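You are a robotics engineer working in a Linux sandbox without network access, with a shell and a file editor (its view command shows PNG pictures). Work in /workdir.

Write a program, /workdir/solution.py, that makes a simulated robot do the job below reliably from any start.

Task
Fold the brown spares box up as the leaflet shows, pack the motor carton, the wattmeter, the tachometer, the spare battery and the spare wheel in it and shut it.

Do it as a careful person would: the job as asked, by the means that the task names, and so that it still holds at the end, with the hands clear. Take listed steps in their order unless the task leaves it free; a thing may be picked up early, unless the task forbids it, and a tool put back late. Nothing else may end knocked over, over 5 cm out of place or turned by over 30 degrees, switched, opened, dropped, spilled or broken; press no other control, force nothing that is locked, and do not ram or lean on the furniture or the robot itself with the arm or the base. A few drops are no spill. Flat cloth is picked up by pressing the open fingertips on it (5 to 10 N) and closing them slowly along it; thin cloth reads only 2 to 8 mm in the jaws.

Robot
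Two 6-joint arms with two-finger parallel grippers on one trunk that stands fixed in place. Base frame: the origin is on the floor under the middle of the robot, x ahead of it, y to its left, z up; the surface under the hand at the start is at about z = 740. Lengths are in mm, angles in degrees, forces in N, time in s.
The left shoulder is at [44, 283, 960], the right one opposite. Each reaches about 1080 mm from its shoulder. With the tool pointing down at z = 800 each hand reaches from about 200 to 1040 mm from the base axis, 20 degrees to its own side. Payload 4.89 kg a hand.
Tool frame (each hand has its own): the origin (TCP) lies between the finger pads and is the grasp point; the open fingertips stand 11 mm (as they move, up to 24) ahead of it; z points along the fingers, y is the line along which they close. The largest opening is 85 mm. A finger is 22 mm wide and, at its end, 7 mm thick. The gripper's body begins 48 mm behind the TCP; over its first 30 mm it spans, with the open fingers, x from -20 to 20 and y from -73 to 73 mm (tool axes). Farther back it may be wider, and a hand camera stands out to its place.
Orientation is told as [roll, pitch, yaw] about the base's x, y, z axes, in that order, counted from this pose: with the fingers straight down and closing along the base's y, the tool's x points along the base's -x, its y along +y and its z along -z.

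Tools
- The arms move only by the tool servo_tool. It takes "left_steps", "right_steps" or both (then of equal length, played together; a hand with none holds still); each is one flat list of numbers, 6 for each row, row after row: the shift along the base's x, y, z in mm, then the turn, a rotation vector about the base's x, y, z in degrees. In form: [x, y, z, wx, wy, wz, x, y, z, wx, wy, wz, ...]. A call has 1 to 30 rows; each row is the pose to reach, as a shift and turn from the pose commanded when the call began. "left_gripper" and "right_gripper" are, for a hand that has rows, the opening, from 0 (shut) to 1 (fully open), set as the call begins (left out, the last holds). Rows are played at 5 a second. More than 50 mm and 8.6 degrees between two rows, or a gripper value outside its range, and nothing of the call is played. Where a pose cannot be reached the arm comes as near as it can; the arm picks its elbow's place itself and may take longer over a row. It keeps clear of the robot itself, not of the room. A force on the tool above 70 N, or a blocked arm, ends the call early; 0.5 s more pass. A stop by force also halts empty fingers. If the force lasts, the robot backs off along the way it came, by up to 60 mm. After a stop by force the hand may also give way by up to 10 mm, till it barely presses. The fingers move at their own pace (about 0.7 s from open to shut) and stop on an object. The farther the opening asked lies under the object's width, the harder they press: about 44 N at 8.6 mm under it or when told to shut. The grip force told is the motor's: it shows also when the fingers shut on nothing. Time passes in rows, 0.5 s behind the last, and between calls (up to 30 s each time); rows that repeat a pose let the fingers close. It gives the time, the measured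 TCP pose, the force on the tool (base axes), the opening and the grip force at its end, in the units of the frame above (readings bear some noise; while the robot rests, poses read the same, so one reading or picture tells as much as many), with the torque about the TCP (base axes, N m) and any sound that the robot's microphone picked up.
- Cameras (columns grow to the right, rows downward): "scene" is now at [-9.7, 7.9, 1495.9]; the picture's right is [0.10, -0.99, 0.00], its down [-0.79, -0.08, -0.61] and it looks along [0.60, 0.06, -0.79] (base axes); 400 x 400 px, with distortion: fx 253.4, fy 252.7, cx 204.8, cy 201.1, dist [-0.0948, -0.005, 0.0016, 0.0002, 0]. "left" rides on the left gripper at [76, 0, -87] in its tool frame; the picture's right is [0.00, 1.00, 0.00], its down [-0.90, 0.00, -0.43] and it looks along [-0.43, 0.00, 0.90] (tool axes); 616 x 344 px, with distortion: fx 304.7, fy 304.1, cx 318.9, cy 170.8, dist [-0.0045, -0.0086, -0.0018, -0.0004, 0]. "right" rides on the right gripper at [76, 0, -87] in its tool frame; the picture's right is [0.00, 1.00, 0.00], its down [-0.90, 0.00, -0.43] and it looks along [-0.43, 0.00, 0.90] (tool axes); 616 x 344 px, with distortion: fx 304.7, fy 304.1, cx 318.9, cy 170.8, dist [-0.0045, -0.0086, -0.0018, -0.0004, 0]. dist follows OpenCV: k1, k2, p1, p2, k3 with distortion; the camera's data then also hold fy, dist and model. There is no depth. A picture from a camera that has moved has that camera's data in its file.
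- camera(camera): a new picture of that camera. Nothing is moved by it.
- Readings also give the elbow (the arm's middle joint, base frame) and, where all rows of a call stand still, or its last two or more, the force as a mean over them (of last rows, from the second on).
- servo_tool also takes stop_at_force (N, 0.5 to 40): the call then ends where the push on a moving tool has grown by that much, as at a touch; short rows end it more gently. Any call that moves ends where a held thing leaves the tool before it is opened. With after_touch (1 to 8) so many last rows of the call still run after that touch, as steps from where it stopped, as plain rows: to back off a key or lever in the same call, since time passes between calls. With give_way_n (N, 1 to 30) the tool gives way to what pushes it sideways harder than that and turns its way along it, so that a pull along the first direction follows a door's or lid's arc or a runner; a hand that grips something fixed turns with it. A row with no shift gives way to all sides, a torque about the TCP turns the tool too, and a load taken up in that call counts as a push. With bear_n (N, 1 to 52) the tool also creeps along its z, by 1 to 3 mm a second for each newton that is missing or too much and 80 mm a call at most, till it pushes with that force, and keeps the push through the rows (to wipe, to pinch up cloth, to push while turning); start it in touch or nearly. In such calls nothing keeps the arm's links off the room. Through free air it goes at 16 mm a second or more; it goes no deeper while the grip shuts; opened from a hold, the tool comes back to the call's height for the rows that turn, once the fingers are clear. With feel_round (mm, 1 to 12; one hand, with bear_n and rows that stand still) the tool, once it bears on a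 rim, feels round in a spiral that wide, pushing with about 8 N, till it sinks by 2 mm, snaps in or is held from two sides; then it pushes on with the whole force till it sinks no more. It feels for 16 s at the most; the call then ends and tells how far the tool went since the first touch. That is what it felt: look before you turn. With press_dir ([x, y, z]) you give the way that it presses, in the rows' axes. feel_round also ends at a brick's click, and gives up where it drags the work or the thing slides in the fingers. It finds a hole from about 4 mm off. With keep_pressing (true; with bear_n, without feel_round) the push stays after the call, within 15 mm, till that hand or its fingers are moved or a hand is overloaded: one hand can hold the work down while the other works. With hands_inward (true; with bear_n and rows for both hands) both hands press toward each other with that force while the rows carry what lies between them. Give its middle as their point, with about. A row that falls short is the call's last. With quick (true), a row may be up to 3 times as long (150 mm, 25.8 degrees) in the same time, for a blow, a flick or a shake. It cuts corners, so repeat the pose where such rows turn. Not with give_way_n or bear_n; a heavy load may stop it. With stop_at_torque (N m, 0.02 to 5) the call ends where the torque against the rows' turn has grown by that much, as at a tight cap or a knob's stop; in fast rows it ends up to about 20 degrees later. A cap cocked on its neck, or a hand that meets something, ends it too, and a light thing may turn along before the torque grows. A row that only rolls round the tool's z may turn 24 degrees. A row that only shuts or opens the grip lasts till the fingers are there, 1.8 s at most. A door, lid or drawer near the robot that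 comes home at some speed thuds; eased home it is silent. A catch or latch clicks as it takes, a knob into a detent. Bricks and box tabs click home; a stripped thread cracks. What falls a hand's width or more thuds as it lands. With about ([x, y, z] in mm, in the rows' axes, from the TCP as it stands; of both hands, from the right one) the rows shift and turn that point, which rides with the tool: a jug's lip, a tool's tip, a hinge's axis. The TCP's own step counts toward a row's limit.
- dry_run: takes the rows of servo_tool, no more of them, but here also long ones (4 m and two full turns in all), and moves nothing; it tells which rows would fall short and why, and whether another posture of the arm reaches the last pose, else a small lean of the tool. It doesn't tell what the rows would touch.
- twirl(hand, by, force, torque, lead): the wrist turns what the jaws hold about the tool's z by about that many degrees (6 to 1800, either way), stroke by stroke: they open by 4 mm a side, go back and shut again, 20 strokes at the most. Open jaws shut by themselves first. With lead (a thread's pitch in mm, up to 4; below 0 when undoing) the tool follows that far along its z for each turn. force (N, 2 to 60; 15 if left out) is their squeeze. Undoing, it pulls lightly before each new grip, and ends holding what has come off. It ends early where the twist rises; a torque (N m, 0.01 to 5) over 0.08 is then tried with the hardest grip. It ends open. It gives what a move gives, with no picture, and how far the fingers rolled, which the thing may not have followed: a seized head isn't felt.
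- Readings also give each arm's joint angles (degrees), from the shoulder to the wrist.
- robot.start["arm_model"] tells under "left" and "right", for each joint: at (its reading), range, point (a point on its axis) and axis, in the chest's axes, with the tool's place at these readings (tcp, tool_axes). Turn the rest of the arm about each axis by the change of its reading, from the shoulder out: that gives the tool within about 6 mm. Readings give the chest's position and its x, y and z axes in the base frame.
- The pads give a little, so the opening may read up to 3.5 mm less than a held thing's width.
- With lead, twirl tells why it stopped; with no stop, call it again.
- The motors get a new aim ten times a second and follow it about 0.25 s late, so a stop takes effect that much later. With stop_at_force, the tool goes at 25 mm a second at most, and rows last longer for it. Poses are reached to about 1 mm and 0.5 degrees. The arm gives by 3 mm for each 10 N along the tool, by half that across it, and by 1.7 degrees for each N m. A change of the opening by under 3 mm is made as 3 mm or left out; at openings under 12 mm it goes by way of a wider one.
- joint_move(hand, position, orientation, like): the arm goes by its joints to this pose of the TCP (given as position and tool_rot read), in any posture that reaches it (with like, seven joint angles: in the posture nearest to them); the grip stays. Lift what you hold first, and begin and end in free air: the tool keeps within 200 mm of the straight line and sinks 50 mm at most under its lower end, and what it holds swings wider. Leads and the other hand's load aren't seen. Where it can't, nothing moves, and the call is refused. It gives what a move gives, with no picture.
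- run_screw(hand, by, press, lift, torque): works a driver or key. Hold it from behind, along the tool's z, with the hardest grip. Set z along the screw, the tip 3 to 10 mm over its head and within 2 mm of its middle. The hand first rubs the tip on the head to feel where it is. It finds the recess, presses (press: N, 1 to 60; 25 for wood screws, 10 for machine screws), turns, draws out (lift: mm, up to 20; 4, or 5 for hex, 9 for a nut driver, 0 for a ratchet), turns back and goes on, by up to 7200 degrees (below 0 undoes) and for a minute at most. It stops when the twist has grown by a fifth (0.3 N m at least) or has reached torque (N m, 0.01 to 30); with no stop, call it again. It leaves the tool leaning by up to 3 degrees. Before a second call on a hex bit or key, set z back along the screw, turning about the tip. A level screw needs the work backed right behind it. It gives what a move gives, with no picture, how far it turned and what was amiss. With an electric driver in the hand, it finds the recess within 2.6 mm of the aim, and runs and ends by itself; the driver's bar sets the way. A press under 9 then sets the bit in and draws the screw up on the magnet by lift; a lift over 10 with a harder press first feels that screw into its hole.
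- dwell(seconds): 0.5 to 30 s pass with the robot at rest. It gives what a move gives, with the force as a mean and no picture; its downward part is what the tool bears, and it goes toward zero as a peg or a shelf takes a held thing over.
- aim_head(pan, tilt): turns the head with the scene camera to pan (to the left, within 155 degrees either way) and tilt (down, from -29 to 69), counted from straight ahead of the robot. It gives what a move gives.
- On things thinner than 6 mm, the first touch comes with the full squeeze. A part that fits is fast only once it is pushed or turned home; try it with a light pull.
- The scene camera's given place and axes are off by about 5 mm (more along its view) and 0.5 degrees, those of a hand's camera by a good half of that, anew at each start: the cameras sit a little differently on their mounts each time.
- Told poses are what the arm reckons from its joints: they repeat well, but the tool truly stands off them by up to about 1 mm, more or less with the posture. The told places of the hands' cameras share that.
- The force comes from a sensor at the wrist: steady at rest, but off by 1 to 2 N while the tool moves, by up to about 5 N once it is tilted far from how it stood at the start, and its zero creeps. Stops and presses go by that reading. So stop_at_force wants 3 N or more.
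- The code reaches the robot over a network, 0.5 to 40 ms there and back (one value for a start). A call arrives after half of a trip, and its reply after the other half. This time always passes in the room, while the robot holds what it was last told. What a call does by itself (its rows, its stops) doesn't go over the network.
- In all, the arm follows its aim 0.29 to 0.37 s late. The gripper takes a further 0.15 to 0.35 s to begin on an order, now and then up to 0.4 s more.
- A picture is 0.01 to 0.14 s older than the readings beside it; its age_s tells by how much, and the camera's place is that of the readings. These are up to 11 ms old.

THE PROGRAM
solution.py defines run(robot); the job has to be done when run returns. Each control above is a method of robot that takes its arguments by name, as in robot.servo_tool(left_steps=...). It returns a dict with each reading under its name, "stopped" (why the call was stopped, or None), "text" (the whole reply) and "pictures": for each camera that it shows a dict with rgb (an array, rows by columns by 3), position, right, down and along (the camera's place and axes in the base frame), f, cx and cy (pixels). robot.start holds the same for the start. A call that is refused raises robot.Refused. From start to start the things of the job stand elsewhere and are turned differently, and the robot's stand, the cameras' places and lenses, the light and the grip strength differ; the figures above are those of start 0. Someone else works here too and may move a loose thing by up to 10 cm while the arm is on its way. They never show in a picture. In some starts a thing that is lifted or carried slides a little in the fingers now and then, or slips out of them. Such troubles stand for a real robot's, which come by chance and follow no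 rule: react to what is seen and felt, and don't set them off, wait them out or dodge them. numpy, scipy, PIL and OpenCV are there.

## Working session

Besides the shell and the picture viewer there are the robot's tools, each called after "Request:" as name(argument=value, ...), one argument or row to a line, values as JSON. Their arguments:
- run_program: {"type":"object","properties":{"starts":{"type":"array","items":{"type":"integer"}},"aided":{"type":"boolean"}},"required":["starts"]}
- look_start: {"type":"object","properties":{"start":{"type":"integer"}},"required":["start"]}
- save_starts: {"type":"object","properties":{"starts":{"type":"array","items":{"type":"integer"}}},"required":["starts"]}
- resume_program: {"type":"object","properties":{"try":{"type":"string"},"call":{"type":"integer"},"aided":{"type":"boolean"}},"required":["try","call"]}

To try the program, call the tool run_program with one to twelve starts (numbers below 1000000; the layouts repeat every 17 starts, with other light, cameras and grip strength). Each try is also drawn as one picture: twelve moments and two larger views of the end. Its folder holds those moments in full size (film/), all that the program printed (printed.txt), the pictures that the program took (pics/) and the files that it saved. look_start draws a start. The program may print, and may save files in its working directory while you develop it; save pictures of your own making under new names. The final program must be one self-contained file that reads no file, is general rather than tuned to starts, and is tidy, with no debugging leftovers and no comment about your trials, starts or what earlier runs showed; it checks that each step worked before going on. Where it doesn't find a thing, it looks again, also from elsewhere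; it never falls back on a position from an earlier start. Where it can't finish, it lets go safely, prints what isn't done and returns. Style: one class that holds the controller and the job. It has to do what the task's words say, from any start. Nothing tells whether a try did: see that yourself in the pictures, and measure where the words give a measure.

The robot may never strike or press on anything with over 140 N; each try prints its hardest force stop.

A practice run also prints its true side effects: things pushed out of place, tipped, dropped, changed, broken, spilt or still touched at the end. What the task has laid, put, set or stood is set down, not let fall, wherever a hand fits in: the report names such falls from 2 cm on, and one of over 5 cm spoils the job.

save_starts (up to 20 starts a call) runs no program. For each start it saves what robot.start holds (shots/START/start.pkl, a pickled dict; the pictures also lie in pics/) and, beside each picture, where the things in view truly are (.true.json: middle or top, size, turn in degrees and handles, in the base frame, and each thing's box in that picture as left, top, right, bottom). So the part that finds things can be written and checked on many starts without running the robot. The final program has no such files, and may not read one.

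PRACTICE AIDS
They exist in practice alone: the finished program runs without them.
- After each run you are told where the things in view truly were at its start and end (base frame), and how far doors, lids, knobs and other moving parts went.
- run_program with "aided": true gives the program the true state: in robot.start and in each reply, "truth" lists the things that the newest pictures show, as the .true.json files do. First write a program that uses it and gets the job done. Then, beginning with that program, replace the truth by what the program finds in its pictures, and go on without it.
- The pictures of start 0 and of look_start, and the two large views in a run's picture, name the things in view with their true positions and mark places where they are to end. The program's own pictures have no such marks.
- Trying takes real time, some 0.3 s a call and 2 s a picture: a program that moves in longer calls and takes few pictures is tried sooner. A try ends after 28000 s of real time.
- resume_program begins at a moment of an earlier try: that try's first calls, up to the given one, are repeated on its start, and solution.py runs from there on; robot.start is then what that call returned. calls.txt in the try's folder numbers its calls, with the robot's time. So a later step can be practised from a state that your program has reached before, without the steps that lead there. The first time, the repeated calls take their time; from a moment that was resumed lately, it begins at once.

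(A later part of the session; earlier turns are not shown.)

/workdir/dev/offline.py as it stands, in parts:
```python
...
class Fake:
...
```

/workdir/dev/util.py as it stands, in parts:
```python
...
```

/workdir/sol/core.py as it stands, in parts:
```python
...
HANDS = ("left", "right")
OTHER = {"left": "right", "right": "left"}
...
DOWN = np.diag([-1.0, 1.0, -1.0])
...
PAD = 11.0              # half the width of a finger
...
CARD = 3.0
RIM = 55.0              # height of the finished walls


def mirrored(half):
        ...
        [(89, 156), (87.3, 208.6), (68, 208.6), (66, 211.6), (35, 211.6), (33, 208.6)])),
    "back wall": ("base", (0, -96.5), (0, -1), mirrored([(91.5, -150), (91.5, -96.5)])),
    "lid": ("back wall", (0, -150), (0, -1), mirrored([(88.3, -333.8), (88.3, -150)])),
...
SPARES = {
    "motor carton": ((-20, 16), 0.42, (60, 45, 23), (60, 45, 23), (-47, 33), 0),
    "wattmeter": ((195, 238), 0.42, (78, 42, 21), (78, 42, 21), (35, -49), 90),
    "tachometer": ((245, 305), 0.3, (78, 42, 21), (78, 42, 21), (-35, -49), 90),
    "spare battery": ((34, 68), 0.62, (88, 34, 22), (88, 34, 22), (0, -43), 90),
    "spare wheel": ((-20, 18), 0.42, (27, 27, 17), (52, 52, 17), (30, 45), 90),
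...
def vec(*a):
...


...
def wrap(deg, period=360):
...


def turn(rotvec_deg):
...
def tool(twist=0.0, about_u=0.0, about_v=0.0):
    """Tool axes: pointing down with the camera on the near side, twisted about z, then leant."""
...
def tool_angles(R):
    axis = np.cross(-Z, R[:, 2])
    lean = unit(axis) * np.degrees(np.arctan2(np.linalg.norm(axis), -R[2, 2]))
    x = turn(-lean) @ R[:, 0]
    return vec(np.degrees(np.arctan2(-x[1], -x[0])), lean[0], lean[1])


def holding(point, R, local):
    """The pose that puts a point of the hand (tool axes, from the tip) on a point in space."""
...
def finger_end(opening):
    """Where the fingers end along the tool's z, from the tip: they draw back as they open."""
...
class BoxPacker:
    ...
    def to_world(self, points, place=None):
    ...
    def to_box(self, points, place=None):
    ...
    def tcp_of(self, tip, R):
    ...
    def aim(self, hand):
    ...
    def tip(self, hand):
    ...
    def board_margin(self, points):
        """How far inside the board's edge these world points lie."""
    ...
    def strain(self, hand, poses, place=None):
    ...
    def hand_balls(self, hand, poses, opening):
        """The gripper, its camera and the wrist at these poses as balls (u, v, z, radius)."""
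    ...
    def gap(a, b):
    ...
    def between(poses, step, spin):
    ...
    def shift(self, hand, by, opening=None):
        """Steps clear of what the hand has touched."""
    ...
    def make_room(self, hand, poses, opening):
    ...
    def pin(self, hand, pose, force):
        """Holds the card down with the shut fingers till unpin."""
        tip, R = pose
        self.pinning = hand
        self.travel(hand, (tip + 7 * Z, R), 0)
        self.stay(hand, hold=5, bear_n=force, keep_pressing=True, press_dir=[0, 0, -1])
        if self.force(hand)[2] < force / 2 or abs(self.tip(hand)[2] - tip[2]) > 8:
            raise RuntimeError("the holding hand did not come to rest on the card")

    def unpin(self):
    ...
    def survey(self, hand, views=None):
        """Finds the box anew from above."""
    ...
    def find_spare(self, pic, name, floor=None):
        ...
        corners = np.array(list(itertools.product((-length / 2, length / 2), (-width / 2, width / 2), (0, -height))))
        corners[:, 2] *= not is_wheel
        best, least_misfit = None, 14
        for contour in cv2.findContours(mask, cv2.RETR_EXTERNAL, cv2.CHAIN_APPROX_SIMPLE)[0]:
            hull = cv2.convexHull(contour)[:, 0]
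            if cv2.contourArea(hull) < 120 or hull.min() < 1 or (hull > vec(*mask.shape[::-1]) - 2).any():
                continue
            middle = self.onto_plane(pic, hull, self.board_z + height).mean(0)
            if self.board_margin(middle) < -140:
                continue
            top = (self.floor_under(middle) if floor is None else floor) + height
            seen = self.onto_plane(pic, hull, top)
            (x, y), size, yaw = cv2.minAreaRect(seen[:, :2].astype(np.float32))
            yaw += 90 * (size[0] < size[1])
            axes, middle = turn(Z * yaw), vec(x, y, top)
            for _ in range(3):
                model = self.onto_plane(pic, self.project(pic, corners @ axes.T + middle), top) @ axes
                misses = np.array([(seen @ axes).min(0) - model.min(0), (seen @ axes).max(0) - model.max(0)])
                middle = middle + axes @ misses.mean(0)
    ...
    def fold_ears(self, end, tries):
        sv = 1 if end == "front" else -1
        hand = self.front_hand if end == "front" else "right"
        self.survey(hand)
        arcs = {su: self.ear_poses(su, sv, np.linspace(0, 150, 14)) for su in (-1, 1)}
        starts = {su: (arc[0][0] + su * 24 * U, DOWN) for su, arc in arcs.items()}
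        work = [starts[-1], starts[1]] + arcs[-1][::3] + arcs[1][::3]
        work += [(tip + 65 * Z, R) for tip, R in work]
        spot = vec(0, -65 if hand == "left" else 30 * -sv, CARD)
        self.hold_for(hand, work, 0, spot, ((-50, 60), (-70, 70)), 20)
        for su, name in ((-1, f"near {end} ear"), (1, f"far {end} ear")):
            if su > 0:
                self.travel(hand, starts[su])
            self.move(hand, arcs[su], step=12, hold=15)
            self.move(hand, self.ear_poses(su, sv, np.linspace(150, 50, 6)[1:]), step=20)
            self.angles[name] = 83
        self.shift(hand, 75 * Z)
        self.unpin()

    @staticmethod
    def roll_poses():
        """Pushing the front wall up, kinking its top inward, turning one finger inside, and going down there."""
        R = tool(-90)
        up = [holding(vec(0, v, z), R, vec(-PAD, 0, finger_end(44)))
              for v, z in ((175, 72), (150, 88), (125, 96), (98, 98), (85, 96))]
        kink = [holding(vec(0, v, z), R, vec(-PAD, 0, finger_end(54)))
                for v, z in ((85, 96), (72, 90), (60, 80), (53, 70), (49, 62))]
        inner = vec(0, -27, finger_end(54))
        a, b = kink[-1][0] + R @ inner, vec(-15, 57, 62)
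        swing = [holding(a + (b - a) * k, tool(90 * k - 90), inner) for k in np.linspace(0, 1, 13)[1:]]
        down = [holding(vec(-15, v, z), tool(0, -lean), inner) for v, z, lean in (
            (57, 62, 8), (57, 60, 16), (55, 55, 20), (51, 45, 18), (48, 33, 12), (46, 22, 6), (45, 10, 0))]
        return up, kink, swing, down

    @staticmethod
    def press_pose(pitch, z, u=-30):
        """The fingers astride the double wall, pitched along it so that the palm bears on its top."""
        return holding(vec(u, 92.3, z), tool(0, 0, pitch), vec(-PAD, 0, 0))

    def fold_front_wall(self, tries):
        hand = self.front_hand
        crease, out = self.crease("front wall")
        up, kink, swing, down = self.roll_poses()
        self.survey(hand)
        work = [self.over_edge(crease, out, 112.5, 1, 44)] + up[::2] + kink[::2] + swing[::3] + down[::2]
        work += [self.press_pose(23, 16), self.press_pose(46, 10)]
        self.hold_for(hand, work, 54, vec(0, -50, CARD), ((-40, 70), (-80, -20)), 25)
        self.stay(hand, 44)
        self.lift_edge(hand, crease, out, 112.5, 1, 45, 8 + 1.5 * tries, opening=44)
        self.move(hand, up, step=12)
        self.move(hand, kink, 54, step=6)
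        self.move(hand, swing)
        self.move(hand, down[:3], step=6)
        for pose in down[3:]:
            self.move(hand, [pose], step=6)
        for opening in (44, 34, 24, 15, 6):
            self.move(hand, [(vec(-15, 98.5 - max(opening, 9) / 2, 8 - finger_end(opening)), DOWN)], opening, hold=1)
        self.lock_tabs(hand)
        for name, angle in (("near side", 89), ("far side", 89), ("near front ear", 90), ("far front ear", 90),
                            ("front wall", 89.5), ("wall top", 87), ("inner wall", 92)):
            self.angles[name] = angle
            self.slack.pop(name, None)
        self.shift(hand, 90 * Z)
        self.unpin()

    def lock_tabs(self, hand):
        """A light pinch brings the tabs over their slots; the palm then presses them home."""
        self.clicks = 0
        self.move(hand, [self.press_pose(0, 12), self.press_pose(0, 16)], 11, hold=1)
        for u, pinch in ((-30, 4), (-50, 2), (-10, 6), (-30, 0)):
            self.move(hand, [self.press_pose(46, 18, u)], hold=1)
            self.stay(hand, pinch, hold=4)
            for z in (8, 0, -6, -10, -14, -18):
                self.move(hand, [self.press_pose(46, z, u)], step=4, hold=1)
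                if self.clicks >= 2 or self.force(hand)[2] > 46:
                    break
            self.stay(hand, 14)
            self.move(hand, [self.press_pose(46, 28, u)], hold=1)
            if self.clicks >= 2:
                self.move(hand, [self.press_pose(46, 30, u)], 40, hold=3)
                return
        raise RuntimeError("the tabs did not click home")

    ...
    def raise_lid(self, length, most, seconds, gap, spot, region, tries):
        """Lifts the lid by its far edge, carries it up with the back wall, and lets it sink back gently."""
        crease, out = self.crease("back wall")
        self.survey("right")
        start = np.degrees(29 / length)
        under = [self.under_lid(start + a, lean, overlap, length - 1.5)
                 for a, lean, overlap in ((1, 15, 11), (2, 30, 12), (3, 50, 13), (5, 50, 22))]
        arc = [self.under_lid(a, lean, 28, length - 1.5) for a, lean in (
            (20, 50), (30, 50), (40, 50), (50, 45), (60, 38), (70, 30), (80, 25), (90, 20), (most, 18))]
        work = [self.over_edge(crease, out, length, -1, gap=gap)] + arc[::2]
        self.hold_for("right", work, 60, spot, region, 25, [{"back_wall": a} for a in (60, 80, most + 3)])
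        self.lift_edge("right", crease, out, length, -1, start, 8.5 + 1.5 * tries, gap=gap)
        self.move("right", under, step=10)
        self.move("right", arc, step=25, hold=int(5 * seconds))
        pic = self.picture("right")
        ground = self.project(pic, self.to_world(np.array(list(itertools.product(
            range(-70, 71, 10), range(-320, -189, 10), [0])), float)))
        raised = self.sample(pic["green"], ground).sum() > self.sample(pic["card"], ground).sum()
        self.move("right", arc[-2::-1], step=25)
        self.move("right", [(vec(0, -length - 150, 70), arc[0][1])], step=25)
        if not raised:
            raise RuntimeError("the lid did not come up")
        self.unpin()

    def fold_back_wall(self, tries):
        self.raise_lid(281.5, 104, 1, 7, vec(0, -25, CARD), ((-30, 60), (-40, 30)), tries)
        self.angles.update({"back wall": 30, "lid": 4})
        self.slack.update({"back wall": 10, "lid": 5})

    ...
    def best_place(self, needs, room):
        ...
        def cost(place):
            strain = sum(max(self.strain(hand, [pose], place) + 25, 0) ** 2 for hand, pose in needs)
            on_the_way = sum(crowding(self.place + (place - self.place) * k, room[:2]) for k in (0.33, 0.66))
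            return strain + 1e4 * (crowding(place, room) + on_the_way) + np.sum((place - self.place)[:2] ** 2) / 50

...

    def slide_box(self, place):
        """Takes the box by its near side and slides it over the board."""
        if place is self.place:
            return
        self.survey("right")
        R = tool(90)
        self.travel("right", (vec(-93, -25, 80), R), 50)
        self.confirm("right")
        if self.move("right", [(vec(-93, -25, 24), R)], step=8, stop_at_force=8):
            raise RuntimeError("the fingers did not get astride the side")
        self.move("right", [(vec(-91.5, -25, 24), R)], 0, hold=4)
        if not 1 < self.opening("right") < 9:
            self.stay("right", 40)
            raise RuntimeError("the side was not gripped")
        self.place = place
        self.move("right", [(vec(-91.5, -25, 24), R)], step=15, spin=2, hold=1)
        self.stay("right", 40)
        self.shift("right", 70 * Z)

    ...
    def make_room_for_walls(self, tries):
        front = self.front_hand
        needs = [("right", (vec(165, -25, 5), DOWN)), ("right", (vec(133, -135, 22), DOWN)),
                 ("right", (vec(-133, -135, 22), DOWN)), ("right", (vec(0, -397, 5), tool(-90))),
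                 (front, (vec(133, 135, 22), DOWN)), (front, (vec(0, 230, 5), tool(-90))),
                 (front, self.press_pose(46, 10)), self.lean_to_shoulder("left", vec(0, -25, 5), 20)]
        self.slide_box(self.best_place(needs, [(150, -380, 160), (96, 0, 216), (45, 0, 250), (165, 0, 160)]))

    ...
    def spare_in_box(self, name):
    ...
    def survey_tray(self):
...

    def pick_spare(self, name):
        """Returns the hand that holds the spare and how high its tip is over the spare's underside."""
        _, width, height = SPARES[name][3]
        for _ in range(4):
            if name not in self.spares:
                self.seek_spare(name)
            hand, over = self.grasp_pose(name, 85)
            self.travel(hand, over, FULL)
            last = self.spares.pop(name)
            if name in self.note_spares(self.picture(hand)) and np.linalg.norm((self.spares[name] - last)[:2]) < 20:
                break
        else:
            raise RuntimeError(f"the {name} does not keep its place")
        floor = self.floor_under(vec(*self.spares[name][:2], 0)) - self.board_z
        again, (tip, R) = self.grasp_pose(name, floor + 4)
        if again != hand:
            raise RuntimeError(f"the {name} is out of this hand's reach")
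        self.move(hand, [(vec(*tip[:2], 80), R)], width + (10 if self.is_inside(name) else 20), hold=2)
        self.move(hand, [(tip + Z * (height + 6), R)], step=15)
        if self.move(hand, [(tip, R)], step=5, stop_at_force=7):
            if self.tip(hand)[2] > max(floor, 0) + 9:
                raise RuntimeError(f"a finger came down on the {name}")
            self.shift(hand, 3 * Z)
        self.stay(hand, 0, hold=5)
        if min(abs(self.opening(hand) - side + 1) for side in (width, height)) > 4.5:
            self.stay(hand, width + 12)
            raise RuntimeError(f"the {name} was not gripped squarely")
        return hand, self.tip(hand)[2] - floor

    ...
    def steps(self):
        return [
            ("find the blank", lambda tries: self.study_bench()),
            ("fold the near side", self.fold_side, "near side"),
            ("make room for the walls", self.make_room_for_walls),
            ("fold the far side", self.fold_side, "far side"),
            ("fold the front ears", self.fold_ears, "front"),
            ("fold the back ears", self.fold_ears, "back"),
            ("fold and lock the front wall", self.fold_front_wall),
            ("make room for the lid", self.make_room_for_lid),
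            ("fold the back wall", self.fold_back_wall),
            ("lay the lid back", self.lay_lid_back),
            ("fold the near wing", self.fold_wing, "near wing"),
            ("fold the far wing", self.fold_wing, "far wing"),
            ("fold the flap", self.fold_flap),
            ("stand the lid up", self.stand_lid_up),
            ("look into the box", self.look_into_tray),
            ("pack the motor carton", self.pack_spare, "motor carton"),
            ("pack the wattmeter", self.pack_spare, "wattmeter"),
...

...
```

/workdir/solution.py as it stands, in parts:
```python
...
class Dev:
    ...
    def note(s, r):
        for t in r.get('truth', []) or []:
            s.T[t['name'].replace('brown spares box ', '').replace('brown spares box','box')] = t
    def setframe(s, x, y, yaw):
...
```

```bash
cd /workdir && python3 - <<'E'
s=open('sol/core.py').read()
s=s.replace("""            if self.board_margin(middle) < -140:
                continue
""","""            if self.board_margin(middle) < -140 or self.to_box(middle, self.board[0])[0] < -self.board[1][0] - 30:
                continue
""")
open('sol/core.py','w').write(s)
E
cat > dev/wrap.py <<'E'


# ---------------- development wrapper
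import pickle, base64, traceback, time
np.set_printoptions(precision=1, suppress=True, linewidth=220)
KEEP = ('shoulder', 'home', 'mount', 'board_z', 'board', 'place', 'angles', 'slack', 'spares', 'front_hand', 'pinning')
SHORT = lambda n: ''.join(w[0] for w in n.replace('brown spares box ', '').split()).upper()
class Dev(BoxPacker):
    def __init__(s, robot):
        s.log = open('log.txt', 'w'); s.T = {}; s.first = 0
        if RESUME:
            st = pickle.loads(base64.b64decode(RESUME))
            if 'arm_model' not in robot.start:
                robot.start['arm_model'] = {h: {'point': [[0, 0, 0]]} for h in HANDS}
        super().__init__(robot)
        if RESUME:
            s.first = st.pop('index'); s.__dict__.update(st)
    def say(s, *a): print(*a, file=s.log, flush=True)
    def truth(s, r):
        T = {t['name']: t for t in r.get('truth', []) or []}
        s.T.update(T); b = T.get('brown spares box')
        out = ''
        if b:
            out = 'err%s tilt%s ' % (vec(*(s.place[:2] - b['centre'][:2]), wrap(s.place[2] - b['yaw'] - 180)), b['tilt'])
        out += ' '.join('%s=%.0f' % (SHORT(n), t['now']) for n, t in sorted(T.items()) if 'now' in t and abs(t['now']) >= 0.5)
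        return out
    def move(s, hand, path, opening=None, **k):
        try:
            return super().move(hand, path, opening, **k)
        finally:
            fr = traceback.extract_stack(limit=6)
            who = [f.name for f in fr if f.name not in ('move', 'stay', 'shift', 'travel')][-1]
            extra = [l[:110] for l in s.state['text'].split('\n') if not l.startswith(('time_s', 'left_', 'right_', 'chest', 'head', 'left joints', 'right joints', 'truth', 'stops so far', 'hardest press'))]
            s.say('%3d %5.1f %-14s %s tip%s F%s o%.1f' % (s.robot._n, s.state['time_s'], who[:14], hand[0].upper(), s.tip(hand), s.force(hand), s.opening(hand)), *extra, '|', s.truth(s.state))
    def picture(s, camera, reply=None):
        s.last = reply or s.robot.camera(camera=camera)
        s.say('%3d PIC %s' % (s.robot._n, camera))
        return super().picture(camera, s.last)
    def fit_box(s, pics, *a, **k):
        super().fit_box(pics, *a, **k)
        s.say('    FIT', s.place, tuple(map(int, s.agreement(pics[0]))), ' '.join('%s=%.0f' % (SHORT(n), s.angles[n]) for n in s.slack), '|', s.truth(s.last))
    def note_spares(s, pic):
        f = super().note_spares(pic); s.truth(s.last)
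        s.say('    SPARES', *['%s%s' % (m.split()[-1][:4], s.spare_in_box(m)[0][:2]) + ('e%s' % np.r_[p[:2] - s.T[m]['centre'][:2], wrap(p[2] - s.T[m]['yaw'], 180)] if m in s.T else '') for m, p in f.items()])
        return f
    def plan_pin(s, *a, **k):
        p = super().plan_pin(*a, **k); s.say('    PIN', a[0], p[0], tool_angles(p[1]), 'strain %.0f' % s.strain(a[0], [p])); return p
    def best_place(s, *a):
        p = super().best_place(*a); s.say('    PLACE', p, s.to_box(vec(*p[:2], 0))[:2]); return p
    def steps(s):
        s.names = [x[0] for x in super().steps()]
        return super().steps()[s.first:LAST]
    def attempt(s, what, step, *args):
        i = s.names.index(what) if what in s.names else -1
        st = {k: getattr(s, k) for k in KEEP if hasattr(s, k)}; st['index'] = i
        pickle.dump((s.robot._n, st), open('state%02d.pkl' % i, 'wb'))
        s.say('==== %d %s (call %d)' % (i, what, s.robot._n))
        def logged(*a):
            try: return step(*a)
            except Exception as e:
                s.say('!!!!', repr(e)); raise
        return super().attempt(what, logged, *args)
def run(robot):
    d = Dev(robot)
    d.run()
    print('t=%.0f' % d.state['time_s'])
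E
cat > dev/mk.py <<'E'
"""mk.py [last=N] [from=rundir:index] [final] -> solution.py"""
import sys,pickle,base64,glob
a=dict(x.split('=') if '=' in x else (x,1) for x in sys.argv[1:])
src=open('/workdir/sol/core.py').read()
if 'final' not in a:
    res=''
    if 'from' in a:
        d,i=a['from'].split(':'); d=glob.glob(f'/workdir/runs/{d}*')[0]
        n,st=pickle.load(open(glob.glob(f'{d}/**/state{int(i):02d}.pkl',recursive=True)[0],'rb'))
        res=base64.b64encode(pickle.dumps(st)).decode(); print('resume',d.split('/')[-1],'call',n)
    src+=f'\n\nRESUME = {res!r}\nLAST = {a.get("last")}\n'+open('/workdir/dev/wrap.py').read()
    if 'extra' in a: src+=open(a['extra']).read()
open('/workdir/solution.py','w').write(src)
E
cat > /tmp/t3.py <<'E'
# dry simulation: perfect robot without physics, to catch plain errors and look at the plans
exec(open('/workdir/dev/offline.py').read())
import traceback
class Dry(BoxPacker):
    def __init__(s,n):
        super().__init__(Fake(n)); s.T=truth(n); s.op={h:85. for h in HANDS}; s.worst={}; s.rows=0; s.cur=''; s.out=[]
    def measured(s,h): return s.command[h] if hasattr(s,'command') else super().measured(h)
    def opening(s,h): return s.op[h]
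    def force(s,h): return s.fake_force
    fake_force=vec(0,0,30)
    def move(s,hand,path,opening=None,step=40,spin=8,hold=0,**o):
        rows=s.between([s.aim(hand)]+path,step,spin); s.rows+=len(rows)+hold+2.5
        if opening is not None: s.op[hand]=opening
        who=traceback.extract_stack(limit=3)
        if who[1].name=='slide_box' and opening==0: s.op[hand]=3
        if who[0].name=='pick_spare' and opening==0: s.op[hand]=SPARES[s.cur.replace('pack the ','')][3][1]
        st=s.strain(hand,rows); g=s.gap(s.hand_balls(hand,rows,s.op[hand]),s.hand_balls(OTHER[hand],[s.aim(OTHER[hand])],s.op[OTHER[hand]]))
        if st>5: s.out.append('%s:%s strain %.0f'%(s.cur,hand[0],st))
        if g<5: s.out.append('%s:%s gap %.0f'%(s.cur,hand[0],g))
        s.command[hand]=s.tcp_of(*rows[-1]); s.clicks=2
        if 'bear_n' in o and 'keep_pressing' not in o:
            p,R=s.command[hand]; s.command[hand]=p+vec(*o['press_dir'])*(7 if hold<12 else 28),R
            s.fake_force=-10*vec(*o['press_dir'])@turn(Z*s.place[2])+30*Z
        return False
    def study_bench(s):
        tb=s.T['brown spares box']; s.place=vec(*tb['centre'][:2],wrap(tb['yaw']+180))
        c=s.to_world(vec(29,-7,0) if n==0 else vec(-5,-42,0)); s.board=vec(*c[:2],0 if n==0 else s.place[2]),vec(169,449)
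        for m in SPARES:
            if m in s.T: s.spares[m]=vec(*s.T[m]['centre'][:2],s.T[m]['yaw'])
        if n==16: s.front_hand='right'
    def picture(s,c,r=None): return None
    def fit_box(s,*a,**k): pass
    def borne_out(s,*a): return True
    def agreement(s,*a): return 100,0
    def project(s,pic,p): return p
    def sample(s,*a): return np.ones(1)
    def note_spares(s,pic):
        for m in SPARES:
            if m not in s.spares: s.spares[m]=vec(*s.T[m]['centre'][:2],s.T[m]['yaw'])
        return s.spares
    def look_into_tray(s,t): s.survey_tray()
    def plan_pin(s,*a,**k):
        p=super().plan_pin(*a,**k); s.pins.append('%s%s%s'%(a[0][0],p[0][:2].round().astype(int),tool_angles(p[1]).round().astype(int))); return p
    def best_place(s,*a):
        p=super().best_place(*a); s.out.append('slide%s'%s.to_box(vec(*p[:2],0))[:2].round()); return p
    def attempt(s,what,step,*a):
        s.cur=what
        try: step(*a,0)
        except RuntimeError as e:
            if 'did not come up' not in str(e): s.out.append('%s: %s'%(what,e))
            else: s.angles.update({'back wall':30,'lid':4})
            s.unpin()
class P(dict):
    def __missing__(s,k): return None
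Dry.picture=lambda s,c,r=None:P()
for n in map(int,sys.argv[1:]):
    t=time.time(); b=Dry(n); b.pins=[]; b.run(); print(n,'time %.0f cpu %.0f'%(b.rows/5,time.time()-t),*dict.fromkeys(b.out),sep=' | '); print('    ',*b.pins)
E
cp /tmp/t3.py dev/dry.py; python3 dev/dry.py 1 0 7 13 5
```

```text
The box is folded, packed and shut.
1 | time 552 cpu 2 | slide[0. 0.]
     l[35 65][  0 -25   0] l[-30  65][  0 -25   0] r[  0 -65][ 0 20  0] l[ 0 30][  0 -20   0] r[  0 -50][ 0 20  0] l[  0 -25][-45 -29   8] l[  0 -25][  0 -20   0] l[  10 -195][  0 -20   0] l[  -2 -189][  0 -20   0] l[   0 -215][  0 -20   0] l[  0 -25][  0 -30   0]
The box is folded, packed and shut.
0 | time 568 cpu 2 | slide[0. 0.] | slide[ 1. 27.]
     l[35 65][  0 -25   0] l[-30  65][  0 -25   0] r[  0 -65][ 0 20  0] l[ 0 30][  0 -20   0] r[  0 -50][ 0 20  0] l[15 -5][-45 -19   5] l[  0 -25][  0 -20   0] l[  10 -195][  0 -20   0] l[  -2 -189][  0 -20   0] l[   0 -235][-45 -20   0] l[  0 -25][  0 -30   0]
The box is folded, packed and shut.
7 | time 582 cpu 2 | slide[-72. -26.] | fold and lock the front wall:l strain 19 | fold and lock the front wall:l strain 18 | fold and lock the front wall:l strain 20 | fold and lock the front wall:l strain 35 | slide[ 0. 75.] | make room for the lid:r gap 0 | make room for the lid:r gap -1 | make room for the lid:r gap -9 | fold the back wall:l strain 35
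     l[35 65][  0 -25   0] l[-30  65][  0 -25   0] r[  0 -65][ 0 20  0] l[ 0 30][  0 -20   0] r[  0 -50][ 0 20  0] l[  0 -25][-45 -29   8] l[  0 -25][  0 -20   0] l[  10 -195][  0 -20   0] l[  -2 -189][  0 -20   0] l[   0 -235][ 45 -20   0] l[  0 -25][  0 -30   0]
The box is folded, packed and shut.
13 | time 566 cpu 2 | slide[-72. -26.] | fold and lock the front wall:l strain 9 | fold and lock the front wall:l strain 8 | fold and lock the front wall:l strain 10 | fold and lock the front wall:l strain 25 | slide[0. 0.] | fold the back wall:l strain 25
     l[35 65][  0 -25   0] l[-30  65][  0 -25   0] r[  0 -65][ 0 20  0] l[ 0 30][  0 -20   0] r[  0 -50][ 0 20  0] l[15 -5][-45 -19   5] l[  0 -25][  0 -20   0] l[  10 -195][  0 -20   0] l[  -2 -189][  0 -20   0] l[   0 -215][  0 -20   0] l[  0 -25][  0 -30   0]
The box is folded, packed and shut.
5 | time 563 cpu 2 | slide[-12. -26.] | slide[0. 0.]
     l[35 65][  0 -25   0] l[-30  65][  0 -25   0] r[  0 -65][ 0 20  0] l[ 0 30][  0 -20   0] r[  0 -50][ 0 20  0] l[15 -5][-45 -19   5] l[  0 -25][  0 -20   0] l[  10 -195][  0 -20   0] l[  -2 -189][  0 -20   0] l[   0 -235][ 45 -20   0] l[  0 -25][  0 -30   0]
```

```bash
cd /workdir && python3 - <<'E'
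s=open('sol/core.py').read()
s=s.replace("""        self.shift(hand, 90 * Z)
        self.unpin()

    def lock_tabs""","""        self.move(hand, [self.press_pose(20, 65), self.press_pose(0, 85)])
        self.shift(hand, 10 * Z)
        self.unpin()

    def lock_tabs""")
s=s.replace("(front, self.press_pose(46, 10)), self.lean","(front, self.press_pose(46, 30)), self.lean")
s=s.replace("""        self.place = place
        self.move("right", [(vec(-91.5, -25, 24), R)], step=15""","""        self.place = place
        self.make_room("right", [(vec(-91.5, -25, z), R) for z in (24, 100)], 40)
        self.move("right", [(vec(-91.5, -25, 24), R)], step=15""")
s=s.replace("self.raise_lid(281.5, 104,","self.raise_lid(281.5, 100,")
s=s.replace("""            strain = sum(max(self.strain(hand, [pose], place) + 25, 0) ** 2 for hand, pose in needs)""","""            strain = sum(max(self.strain(hand, [pose], place) + 25, 0) ** 2 for hand, pose in needs)""")
open('sol/core.py','w').write(s)
E
python3 dev/dry.py 0 1 2 3 4 5 6 7 8 9 10 11 12 13 14 15 16 | grep -v "^The box\|^    "
```

```text
0 | time 568 cpu 2 | slide[0. 0.] | slide[ 1. 27.]
1 | time 552 cpu 1 | slide[0. 0.]
2 | time 567 cpu 1 | slide[-72. -26.] | slide[0. 0.]
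3 | time 586 cpu 2 | slide[-72. -26.] | slide[-0. 45.]
4 | time 563 cpu 1 | slide[-36. -26.] | slide[0. 0.]
5 | time 563 cpu 1 | slide[-12. -26.] | slide[0. 0.]
6 | time 564 cpu 1 | slide[-48. -26.] | slide[0. 0.]
7 | time 582 cpu 1 | slide[-72. -26.] | fold and lock the front wall:l strain 19 | fold and lock the front wall:l strain 18 | fold and lock the front wall:l strain 20 | slide[ 0. 75.]
8 | time 551 cpu 1 | slide[0. 0.]
9 | time 563 cpu 1 | slide[-60. -26.] | slide[0. 0.]
10 | time 564 cpu 1 | slide[ -0. -11.] | slide[0. 0.]
11 | time 565 cpu 1 | slide[-60. -26.] | slide[0. 0.]
12 | time 580 cpu 2 | slide[-60. -26.] | slide[-12.  15.]
13 | time 566 cpu 1 | slide[-72. -26.] | fold and lock the front wall:l strain 9 | fold and lock the front wall:l strain 8 | fold and lock the front wall:l strain 10 | slide[0. 0.]
14 | time 551 cpu 1 | slide[0. 0.]
15 | time 582 cpu 2 | slide[-72. -26.] | slide[ 0. 30.]
16 | time 478 cpu 2 | fold the near side:l strain 7 | fold the near side:l strain 8 | slide[-60. -26.] | fold the far side:l strain 8 | fold the front ears: there is no room to hold the card down | fold the back ears:r strain 49 | fold the back ears:r strain 37 | fold and lock the front wall: there is no room to hold the card down | slide[-12. 135.] | fold the near wing: there is no room to hold the card down | shut the lid:l strain 24 | shut the lid:l strain 39 | shut the lid:l strain 34 | shut the lid:l strain 33
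```

```bash
cd /workdir && python3 - <<'E'
s=open('sol/core.py').read()
def rep(a,b,n=1):
    global s
    assert s.count(a)>=1,a
    s=s.replace(a,b)
rep("""    return vec(np.degrees(np.arctan2(-x[1], -x[0])), lean[0], lean[1])""",
"""    return vec(wrap(np.degrees(np.arctan2(-x[1], -x[0])) + 45) - 45, lean[0], lean[1])""")
rep("""    def roll_poses():""","""    def roll_poses(way):""")
rep("""        inner = vec(0, -27, finger_end(54))
        a, b = kink[-1][0] + R @ inner, vec(-15, 57, 62)
        swing = [holding(a + (b - a) * k, tool(90 * k - 90), inner) for k in np.linspace(0, 1, 13)[1:]]
        down = [holding(vec(-15, v, z), tool(0, -lean), inner) for v, z, lean in (""",
"""        inner = vec(0, -27 * way, finger_end(54))
        a, b = kink[-1][0] + R @ inner, vec(-15 * way, 57, 62)
        swing = [holding(a + (b - a) * k, tool(90 * k * way - 90), inner) for k in np.linspace(0, 1, 13)[1:]]
        down = [holding(vec(-15 * way, v, z), tool(90 * way - 90, -lean), inner) for v, z, lean in (""")
rep("""    def press_pose(pitch, z, u=-30):""","""    def press_pose(way, pitch, z, u=-30):""")
rep("""        return holding(vec(u, 92.3, z), tool(0, 0, pitch), vec(-PAD, 0, 0))
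""","""        return holding(vec(u * way, 92.3, z), tool(90 * way - 90, 0, pitch * way), vec(-PAD, 0, 0))

    def easier_way(self):
        \"\"\"+1 if the hand had better turn its camera to the near side for the front wall, -1 for the far side.\"\"\"
        return min((1, -1), key=lambda way: max(self.strain(
            self.front_hand, [self.press_pose(way, 0, 10), self.press_pose(way, PITCH, 30)]), -25))
""")
rep("RIM = 55.0              # height of the finished walls\n","RIM = 55.0              # height of the finished walls\nPITCH = 47.0            # lean at which the palm reaches a wall's top before the fingers reach the base\n")
rep("""        up, kink, swing, down = self.roll_poses()
        self.survey(hand)
""","""        self.survey(hand)
        way = self.easier_way()
        up, kink, swing, down = self.roll_poses(way)
""")
rep("[self.press_pose(23, 16), self.press_pose(46, 10)]","[self.press_pose(way, 23, 16), self.press_pose(way, PITCH, 10)]")
rep("""            self.move(hand, [(vec(-15, 98.5 - max(opening, 9) / 2, 8 - finger_end(opening)), DOWN)], opening, hold=1)
        self.lock_tabs(hand)""","""            tip = vec(-15 * way, 98.5 - max(opening, 9) / 2, 8 - finger_end(opening))
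            self.move(hand, [(tip, down[-1][1])], opening, hold=1)
        self.lock_tabs(hand, way)""")
rep("[self.press_pose(20, 65), self.press_pose(0, 85)]","[self.press_pose(way, 20, 65), self.press_pose(way, 0, 85)]")
rep("def lock_tabs(self, hand):","def lock_tabs(self, hand, way):")
rep("[self.press_pose(0, 12), self.press_pose(0, 16)]","[self.press_pose(way, 0, 12), self.press_pose(way, 0, 16)]")
rep("self.press_pose(46,","self.press_pose(way, PITCH,")
rep("(front, self.press_pose(way, PITCH, 30))","(front, self.press_pose(self.easier_way(), PITCH, 30))")
open('sol/core.py','w').write(s)
s=open('dev/dry.py').read()
rep("    def best_place(s,*a):","    def lock_tabs(s,h,w): s.out.append('way%d'%w); super().lock_tabs(h,w)\n    def best_place(s,*a):")
open('dev/dry.py','w').write(s)
E
python3 dev/dry.py 0 1 2 3 4 5 6 7 8 9 10 11 12 13 14 15 | grep -v "^The box\|^    "; python3 dev/mk.py
```

```text
0 | time 568 cpu 1 | slide[0. 0.] | way1 | slide[ 1. 27.]
1 | time 552 cpu 1 | slide[0. 0.] | way1
2 | time 585 cpu 1 | slide[-60. -86.] | way-1 | slide[-12.  60.]
3 | time 574 cpu 1 | slide[0. 0.] | way-1 | slide[-24.  49.]
4 | time 563 cpu 1 | slide[-36. -26.] | way1 | slide[0. 0.]
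5 | time 563 cpu 1 | slide[-12. -26.] | way1 | slide[0. 0.]
6 | time 564 cpu 1 | slide[-48. -26.] | way1 | slide[0. 0.]
7 | time 584 cpu 1 | slide[-60. -56.] | way-1 | slide[-12. 105.]
8 | time 551 cpu 1 | slide[0. 0.] | way1
9 | time 584 cpu 1 | slide[-48. -71.] | way-1 | slide[-12.  60.]
10 | time 564 cpu 1 | slide[ -0. -11.] | way1 | slide[0. 0.]
11 | time 587 cpu 1 | slide[ -72. -101.] | way-1 | slide[-0. 45.]
12 | time 569 cpu 1 | slide[0. 0.] | way-1 | slide[-36.  19.]
13 | time 586 cpu 1 | slide[ -72. -101.] | way-1 | slide[-0. 90.]
14 | time 551 cpu 1 | slide[0. 0.] | way1
15 | time 571 cpu 1 | slide[0. 0.] | way-1 | slide[-24.  34.]
```

Request:
run_program(
  starts=[1,13,0,4],
  aided=true,
)

```text
start 1: the program ran to its end; ended at 685 s after 305 calls; force stops 0; side effects: none; picture: runs/039_start1/film.png
truly, at the start (base frame, mm): brown spares box middle [640.0, -114.0, 756.0], turned 179.0 degrees; motor carton middle [733.0, 239.0, 766.0], turned -91.0 degrees; brown spares box inside top [640.0, -115.0, 758.0], turned 179.0 degrees; wattmeter middle [643.0, 240.0, 765.0], turned -91.0 degrees; tachometer middle [553.0, 240.0, 765.0], turned -91.0 degrees; spare battery middle [736.0, 128.0, 766.0], turned -178.0 degrees; spare wheel middle [562.0, 142.0, 763.0], turned -91.0 degrees; brown spares box right side middle [522.0, -113.0, 756.0], turned to 0.0 degrees (shut 90.0, open 0.0); brown spares box right back ear middle [521.0, -235.0, 756.0], turned to 0.0 degrees (shut 90.0, open 0.0); packing board middle [635.0, -155.0, 747.0], turned -91.0 degrees; brown spares box back wall middle [639.0, -237.0, 756.0], turned to -0.0 degrees (shut 90.0, open 0.0); brown spares box right front ear middle [523.0, 10.0,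 756.0], turned to -0.0 degrees (shut 90.0, open 0.0); brown spares box front wall middle [641.0, 10.0, 756.0], turned to -0.0 degrees (shut 90.0, open 0.0); brown spares box right lid wing middle [530.0, -358.0, 756.0], turned to 0.0 degrees (shut 90.0, open 0.0); brown spares box wall top middle [641.0, 39.0, 756.0], turned to -0.0 degrees (shut 90.0, open 0.0); brown spares box left side middle [758.0, -115.0, 756.0], turned to 0.0 degrees (shut 90.0, open 0.0)
truly, at the end (base frame, mm): brown spares box middle [655.0, -119.0, 756.0], turned -179.0 degrees; motor carton middle [606.0, -89.0, 769.0], turned 1.0 degrees; brown spares box inside top [656.0, -121.0, 758.0], turned -179.0 degrees; wattmeter middle [713.0, -168.0, 768.0], turned -88.0 degrees; tachometer middle [599.0, -169.0, 768.0], turned -90.0 degrees; spare battery middle [748.0, 189.0, 766.0], turned -178.0 degrees; spare wheel middle [563.0, 142.0, 763.0], turned -91.0 degrees; brown spares box lid flap middle [659.0, -395.0, 923.0], turned to 70.1 degrees (shut 90.0, open 0.0); brown spares box lid middle [658.0, -331.0, 845.0], turned to 2.6 degrees (shut 90.0, open 0.0); brown spares box right lid wing middle [572.0, -321.0, 863.0], turned to 93.1 degrees (shut 90.0, open 0.0); brown spares box left lid wing middle [744.0, -319.0, 863.0], turned to 94.0 degrees (shut 90.0, open 0.0); brown spares box wall top middle [654.0, -26.0, 810.0], turned to 81.6 degrees (shut 90.0, open 0.0); brown spares box front wall middle [654.0, -23.0, 783.0], turned to 89.5 degrees (shut 90.0, open 0.0); brown spares box back wall middle [657.0, -238.0, 772.0], turned to 36.0 degrees (shut 90.0, open 0.0); club t-shirt middle [944.0, -615.0, 775.0], its own corners (two of the hem, then the upper outer ends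) [[863.0, -611.0, 742.0], [939.0, -593.0, 741.0], [960.0, -714.0, 741.0], [883.0, -542.0, 743.0]], the middle of its top edge [1035.0, -668.0, 742.0], 17% lying open; brown spares box left side middle [748.0, -118.0, 783.0], turned to 88.8 degrees (shut 90.0, open 0.0)
truly, parts that move: brown spares box right side turns from 90 (shut) to 0 (open) degrees: 0 at the start, 0 to 146.7 on the way, 88.8 at the end; brown spares box right back ear turns from 90 (shut) to 0 (open) degrees: 0 at the start, -27.9 to 146.8 on the way, 84.3 at the end; brown spares box back wall turns from 90 (shut) to 0 (open) degrees: -0 at the start, -0 to 90.5 on the way, 36 at the end; brown spares box right front ear turns from 90 (shut) to 0 (open) degrees: -0 at the start, -27.9 to 147.8 on the way, 89.6 at the end; brown spares box front wall turns from 90 (shut) to 0 (open) degrees: -0 at the start, -0 to 93.6 on the way, 89.5 at the end; brown spares box right lid wing turns from 90 (shut) to 0 (open) degrees: 0 at the start, 0 to 159.3 on the way, 93.1 at the end; brown spares box wall top turns from 90 (shut) to 0 (open) degrees: -0 at the start, -0 to 82.1 on the way, 81.6 at the end; brown spares box left side turns from 90 (shut) to 0 (open) degrees: 0 at the start, 0 to 145.6 on the way, 88.8 at the end
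Trying to stand the lid up: the edge was not where it was seen.
dict_keys([])
Trying to pack the spare battery: the spare battery does not keep its place.
Trying to pack the spare battery: the spare battery was not gripped squarely.
Trying to pack the spare battery: the spare battery does not keep its place.
Stopped: could not pack the spare battery. Not done: pack the spare battery, pack the spare wheel, check the packing, shut the lid.
t=685

start 13: the program ran to its end; ended at 427 s after 179 calls; force stops 0; side effects: none; picture: runs/039_start13/film.png
truly, at the start (base frame, mm): brown spares box middle [784.0, -20.0, 756.0], turned -179.0 degrees; motor carton middle [866.0, 336.0, 766.0], turned -89.0 degrees; brown spares box inside top [784.0, -21.0, 758.0], turned -179.0 degrees; wattmeter middle [776.0, 334.0, 765.0], turned -89.0 degrees; tachometer middle [686.0, 332.0, 765.0], turned -89.0 degrees; spare battery middle [930.0, 244.0, 766.0], turned -76.0 degrees; spare wheel middle [698.0, 234.0, 763.0], turned -89.0 degrees; brown spares box right back ear middle [669.0, -145.0, 756.0], turned to 0.0 degrees (shut 90.0, open 0.0); brown spares box right side middle [666.0, -22.0, 756.0], turned to 0.0 degrees (shut 90.0, open 0.0); brown spares box right lid wing middle [682.0, -267.0, 756.0], turned to 0.0 degrees (shut 90.0, open 0.0); brown spares box right front ear middle [663.0, 100.0, 756.0], turned to -0.0 degrees (shut 90.0, open 0.0); brown spares box back wall middle [787.0, -143.0, 756.0], turned to -0.0 degrees (shut 90.0, open 0.0); packing board middle [780.0, -61.0, 747.0], turned -89.0 degrees; brown spares box lid middle [789.0, -261.0, 756.0], turned to 0.0 degrees (shut 90.0, open 0.0); brown spares box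 front wall middle [781.0, 104.0, 756.0], turned to -0.0 degrees (shut 90.0, open 0.0); brown spares box wall top middle [781.0, 134.0, 756.0], turned to -0.0 degrees (shut 90.0, open 0.0)
truly, at the end (base frame, mm): brown spares box middle [716.0, -122.0, 756.0], turned -178.0 degrees; motor carton middle [867.0, 336.0, 766.0], turned -89.0 degrees; brown spares box inside top [716.0, -123.0, 758.0], turned -178.0 degrees; wattmeter middle [777.0, 334.0, 765.0], turned -89.0 degrees; tachometer middle [687.0, 332.0, 765.0], turned -89.0 degrees; spare battery middle [931.0, 244.0, 766.0], turned -76.0 degrees; spare wheel middle [699.0, 234.0, 763.0], turned -89.0 degrees; brown spares box right back ear middle [654.0, -219.0, 785.0], turned to 84.6 degrees (shut 90.0, open 0.0); brown spares box left back ear middle [783.0, -216.0, 785.0], turned to 83.6 degrees (shut 90.0, open 0.0); brown spares box inner wall middle [712.0, -9.0, 826.0], turned to 41.4 degrees (shut 90.0, open 0.0); brown spares box wall top middle [712.0, 7.0, 802.0], turned to 34.0 degrees (shut 90.0, open 0.0); brown spares box back wall middle [720.0, -245.0, 757.0], turned to 0.1 degrees (shut 90.0, open 0.0); brown spares box right side middle [622.0, -124.0, 783.0], turned to 85.2 degrees (shut 90.0, open 0.0); brown spares box left side middle [810.0, -119.0, 783.0], turned to 85.1 degrees (shut 90.0, open 0.0); brown spares box front wall middle [712.0, -9.0, 778.0], turned to 52.8 degrees (shut 90.0, open 0.0); brown spares box right front ear middle [648.0, -28.0, 785.0], turned to 84.6 degrees (shut 90.0, open 0.0)
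truly, parts that move: brown spares box right back ear turns from 90 (shut) to 0 (open) degrees: 0 at the start, -27.9 to 148.6 on the way, 84.6 at the end; brown spares box right side turns from 90 (shut) to 0 (open) degrees: 0 at the start, 0 to 146.2 on the way, 85.2 at the end; brown spares box right lid wing turns from 90 (shut) to 0 (open) degrees: 0 at the start, 0 to 0 on the way, -0 at the end; brown spares box right front ear turns from 90 (shut) to 0 (open) degrees: -0 at the start, -27.9 to 148.4 on the way, 84.6 at the end; brown spares box back wall turns from 90 (shut) to 0 (open) degrees: -0 at the start, -0.1 to 0.2 on the way, 0.1 at the end; brown spares box lid turns from 90 (shut) to 0 (open) degrees: 0 at the start, -0.2 to 0 on the way, -0.2 at the end; brown spares box front wall turns from 90 (shut) to 0 (open) degrees: -0 at the start, -0 to 93.5 on the way, 52.8 at the end; brown spares box wall top turns from 90 (shut) to 0 (open) degrees: -0 at the start, -0 to 60.7 on the way, 34 at the end
Trying to fold and lock the front wall: the tabs did not click home.
Trying to fold and lock the front wall: the box has moved.
Trying to fold and lock the front wall: the box has moved.
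Stopped: could not fold and lock the front wall. Not done: fold and lock the front wall, make room for the lid, fold the back wall, lay the lid back, fold the near wing, fold the far wing, fold the flap, stand the lid up, look into the box, pack the motor carton, pack the wattmeter, pack the tachometer, spread the meters, pack the spare battery, pack the spare wheel, check the packing, shut the lid.
t=427

start 0: the program ran to its end; ended at 698 s after 308 calls; force stops 0; side effects: none; picture: runs/039_start0/film.png
truly, at the start (base frame, mm): brown spares box middle [604.0, -151.0, 756.0], turned -174.0 degrees; motor carton middle [732.0, 239.0, 766.0], turned -90.0 degrees; brown spares box inside top [605.0, -153.0, 758.0], turned -174.0 degrees; wattmeter middle [642.0, 240.0, 765.0], turned -90.0 degrees; tachometer middle [552.0, 240.0, 765.0], turned -90.0 degrees; spare battery middle [807.0, 161.0, 766.0], turned -4.0 degrees; spare wheel middle [561.0, 142.0, 763.0], turned -90.0 degrees; brown spares box back wall middle [618.0, -274.0, 756.0], turned to -0.0 degrees (shut 90.0, open 0.0); packing board middle [634.0, -155.0, 747.0], turned -90.0 degrees; brown spares box right side middle [487.0, -164.0, 756.0], turned to 0.0 degrees (shut 90.0, open 0.0); brown spares box right back ear middle [500.0, -286.0, 756.0], turned to 0.0 degrees (shut 90.0, open 0.0); brown spares box left side middle [722.0, -138.0, 756.0], turned to 0.0 degrees (shut 90.0, open 0.0); brown spares box left back ear middle [735.0, -260.0, 756.0], turned to 0.0 degrees (shut 90.0, open 0.0); brown spares box lid middle [631.0, -391.0, 756.0], turned to 0.0 degrees (shut 90.0, open 0.0); brown spares box front wall middle [591.0, -29.0, 756.0], turned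 to -0.0 degrees (shut 90.0, open 0.0); brown spares box right lid wing middle [524.0, -407.0, 756.0], turned to 0.0 degrees (shut 90.0, open 0.0)
truly, at the end (base frame, mm): brown spares box middle [615.0, -127.0, 756.0], turned 180.0 degrees; motor carton middle [568.0, -95.0, 769.0], turned 0.0 degrees; brown spares box inside top [615.0, -129.0, 758.0], turned 180.0 degrees; wattmeter middle [672.0, -177.0, 768.0], turned -89.0 degrees; tachometer middle [558.0, -177.0, 768.0], turned -91.0 degrees; spare battery middle [616.0, -173.0, 769.0], turned -90.0 degrees; spare wheel middle [646.0, -82.0, 766.0], turned -135.0 degrees; brown spares box wall top middle [615.0, -34.0, 810.0], turned to 83.2 degrees (shut 90.0, open 0.0); brown spares box lid middle [615.0, -134.0, 808.0], turned to 92.9 degrees (shut 90.0, open 0.0); brown spares box front wall middle [616.0, -31.0, 783.0], turned to 89.5 degrees (shut 90.0, open 0.0); brown spares box inner wall middle [615.0, -38.0, 784.0], turned to 96.0 degrees (shut 90.0, open 0.0); brown spares box lid flap middle [615.0, -42.0, 784.0], turned to 87.0 degrees (shut 90.0, open 0.0); brown spares box left lid wing middle [700.0, -131.0, 787.0], turned to 94.7 degrees (shut 90.0, open 0.0); brown spares box right lid wing middle [529.0, -130.0, 787.0], turned to 93.4 degrees (shut 90.0, open 0.0); brown spares box right side middle [523.0, -127.0, 783.0], turned to 89.4 degrees (shut 90.0, open 0.0); brown spares box left side middle [707.0, -128.0, 783.0], turned to 89.4 degrees (shut 90.0, open 0.0)
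truly, parts that move: brown spares box back wall turns from 90 (shut) to 0 (open) degrees: -0 at the start, -0.3 to 90.5 on the way, 36 at the end; brown spares box right side turns from 90 (shut) to 0 (open) degrees: 0 at the start, 0 to 146.7 on the way, 89.4 at the end; brown spares box right back ear turns from 90 (shut) to 0 (open) degrees: 0 at the start, -27.9 to 147.8 on the way, 84.9 at the end; brown spares box left side turns from 90 (shut) to 0 (open) degrees: 0 at the start, 0 to 145.9 on the way, 89.4 at the end; brown spares box left back ear turns from 90 (shut) to 0 (open) degrees: 0 at the start, -26.7 to 148.5 on the way, 84.4 at the end; brown spares box lid turns from 90 (shut) to 0 (open) degrees: 0 at the start, -0.1 to 92.9 on the way, 92.9 at the end; brown spares box front wall turns from 90 (shut) to 0 (open) degrees: -0 at the start, -0 to 93.1 on the way, 89.5 at the end; brown spares box right lid wing turns from 90 (shut) to 0 (open) degrees: 0 at the start, 0 to 159.8 on the way, 93.4 at the end
dict_keys([])
dict_keys(['motor carton', 'wattmeter', 'tachometer', 'spare battery', 'spare wheel'])
The box is folded, packed and shut.
t=698

start 4: the program ran to its end; ended at 409 s after 178 calls; force stops 0; side effects: none; picture: runs/039_start4/film.png
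truly, at the start (base frame, mm): brown spares box middle [696.0, -43.0, 756.0], turned -180.0 degrees; motor carton middle [783.0, 311.0, 766.0], turned -90.0 degrees; brown spares box inside top [696.0, -45.0, 758.0], turned -180.0 degrees; wattmeter middle [693.0, 310.0, 765.0], turned -90.0 degrees; tachometer middle [603.0, 309.0, 765.0], turned -90.0 degrees; spare battery middle [871.0, 191.0, 761.0], turned 80.0 degrees; spare wheel middle [614.0, 211.0, 763.0], turned -90.0 degrees; brown spares box right back ear middle [579.0, -167.0, 756.0], turned to 0.0 degrees (shut 90.0, open 0.0); brown spares box right side middle [577.0, -44.0, 756.0], turned to 0.0 degrees (shut 90.0, open 0.0); brown spares box right lid wing middle [590.0, -289.0, 756.0], turned to 0.0 degrees (shut 90.0, open 0.0); brown spares box back wall middle [697.0, -167.0, 756.0], turned to -0.0 degrees (shut 90.0, open 0.0); packing board middle [691.0, -85.0, 747.0], turned -90.0 degrees; brown spares box lid middle [698.0, -285.0, 756.0], turned to 0.0 degrees (shut 90.0, open 0.0); brown spares box right front ear middle [577.0, 78.0, 756.0], turned to -0.0 degrees (shut 90.0, open 0.0); brown spares box front wall middle [695.0, 80.0, 756.0], turned to -0.0 degrees (shut 90.0, open 0.0); brown spares box left back ear middle [815.0, -165.0, 756.0], turned to 0.0 degrees (shut 90.0, open 0.0)
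truly, at the end (base frame, mm): brown spares box middle [664.0, -68.0, 756.0], turned 180.0 degrees; motor carton middle [784.0, 311.0, 766.0], turned -90.0 degrees; brown spares box inside top [664.0, -70.0, 758.0], turned 180.0 degrees; wattmeter middle [694.0, 310.0, 765.0], turned -90.0 degrees; tachometer middle [604.0, 309.0, 765.0], turned -90.0 degrees; spare battery middle [874.0, 191.0, 759.0], turned 84.0 degrees; spare wheel middle [614.0, 211.0, 763.0], turned -90.0 degrees; brown spares box right back ear middle [599.0, -163.0, 785.0], turned to 84.7 degrees (shut 90.0, open 0.0); brown spares box left back ear middle [728.0, -165.0, 785.0], turned to 84.0 degrees (shut 90.0, open 0.0); brown spares box inner wall middle [665.0, 36.0, 819.0], turned to 37.8 degrees (shut 90.0, open 0.0); brown spares box back wall middle [663.0, -191.0, 757.0], turned to 0.2 degrees (shut 90.0, open 0.0); packing board middle [692.0, -85.0, 747.0], turned -90.0 degrees; brown spares box right side middle [571.0, -67.0, 783.0], turned to 85.6 degrees (shut 90.0, open 0.0); brown spares box left side middle [758.0, -69.0, 783.0], turned to 85.4 degrees (shut 90.0, open 0.0); brown spares box front wall middle [665.0, 45.0, 778.0], turned to 53.1 degrees (shut 90.0, open 0.0); brown spares box right front ear middle [600.0, 28.0, 785.0], turned to 85.5 degrees (shut 90.0, open 0.0)
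truly, parts that move: brown spares box right back ear turns from 90 (shut) to 0 (open) degrees: 0 at the start, -27.9 to 148.9 on the way, 84.7 at the end; brown spares box right side turns from 90 (shut) to 0 (open) degrees: 0 at the start, 0 to 146.8 on the way, 85.6 at the end; brown spares box right lid wing turns from 90 (shut) to 0 (open) degrees: 0 at the start, 0 to 0 on the way, 0 at the end; brown spares box back wall turns from 90 (shut) to 0 (open) degrees: -0 at the start, -0 to 0.3 on the way, 0.2 at the end; brown spares box lid turns from 90 (shut) to 0 (open) degrees: 0 at the start, -0.3 to 0 on the way, -0.2 at the end; brown spares box right front ear turns from 90 (shut) to 0 (open) degrees: -0 at the start, -27.9 to 150.1 on the way, 85.5 at the end; brown spares box front wall turns from 90 (shut) to 0 (open) degrees: -0 at the start, -0 to 93.9 on the way, 53.1 at the end; brown spares box left back ear turns from 90 (shut) to 0 (open) degrees: 0 at the start, -27.9 to 149.3 on the way, 84 at the end
Trying to fold and lock the front wall: the tabs did not click home.
Trying to fold and lock the front wall: the box has moved.
Trying to fold and lock the front wall: the box has moved.
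Stopped: could not fold and lock the front wall. Not done: fold and lock the front wall, make room for the lid, fold the back wall, lay the lid back, fold the near wing, fold the far wing, fold the flap, stand the lid up, look into the box, pack the motor carton, pack the wattmeter, pack the tachometer, spread the meters, pack the spare battery, pack the spare wheel, check the packing, shut the lid.
t=409
```

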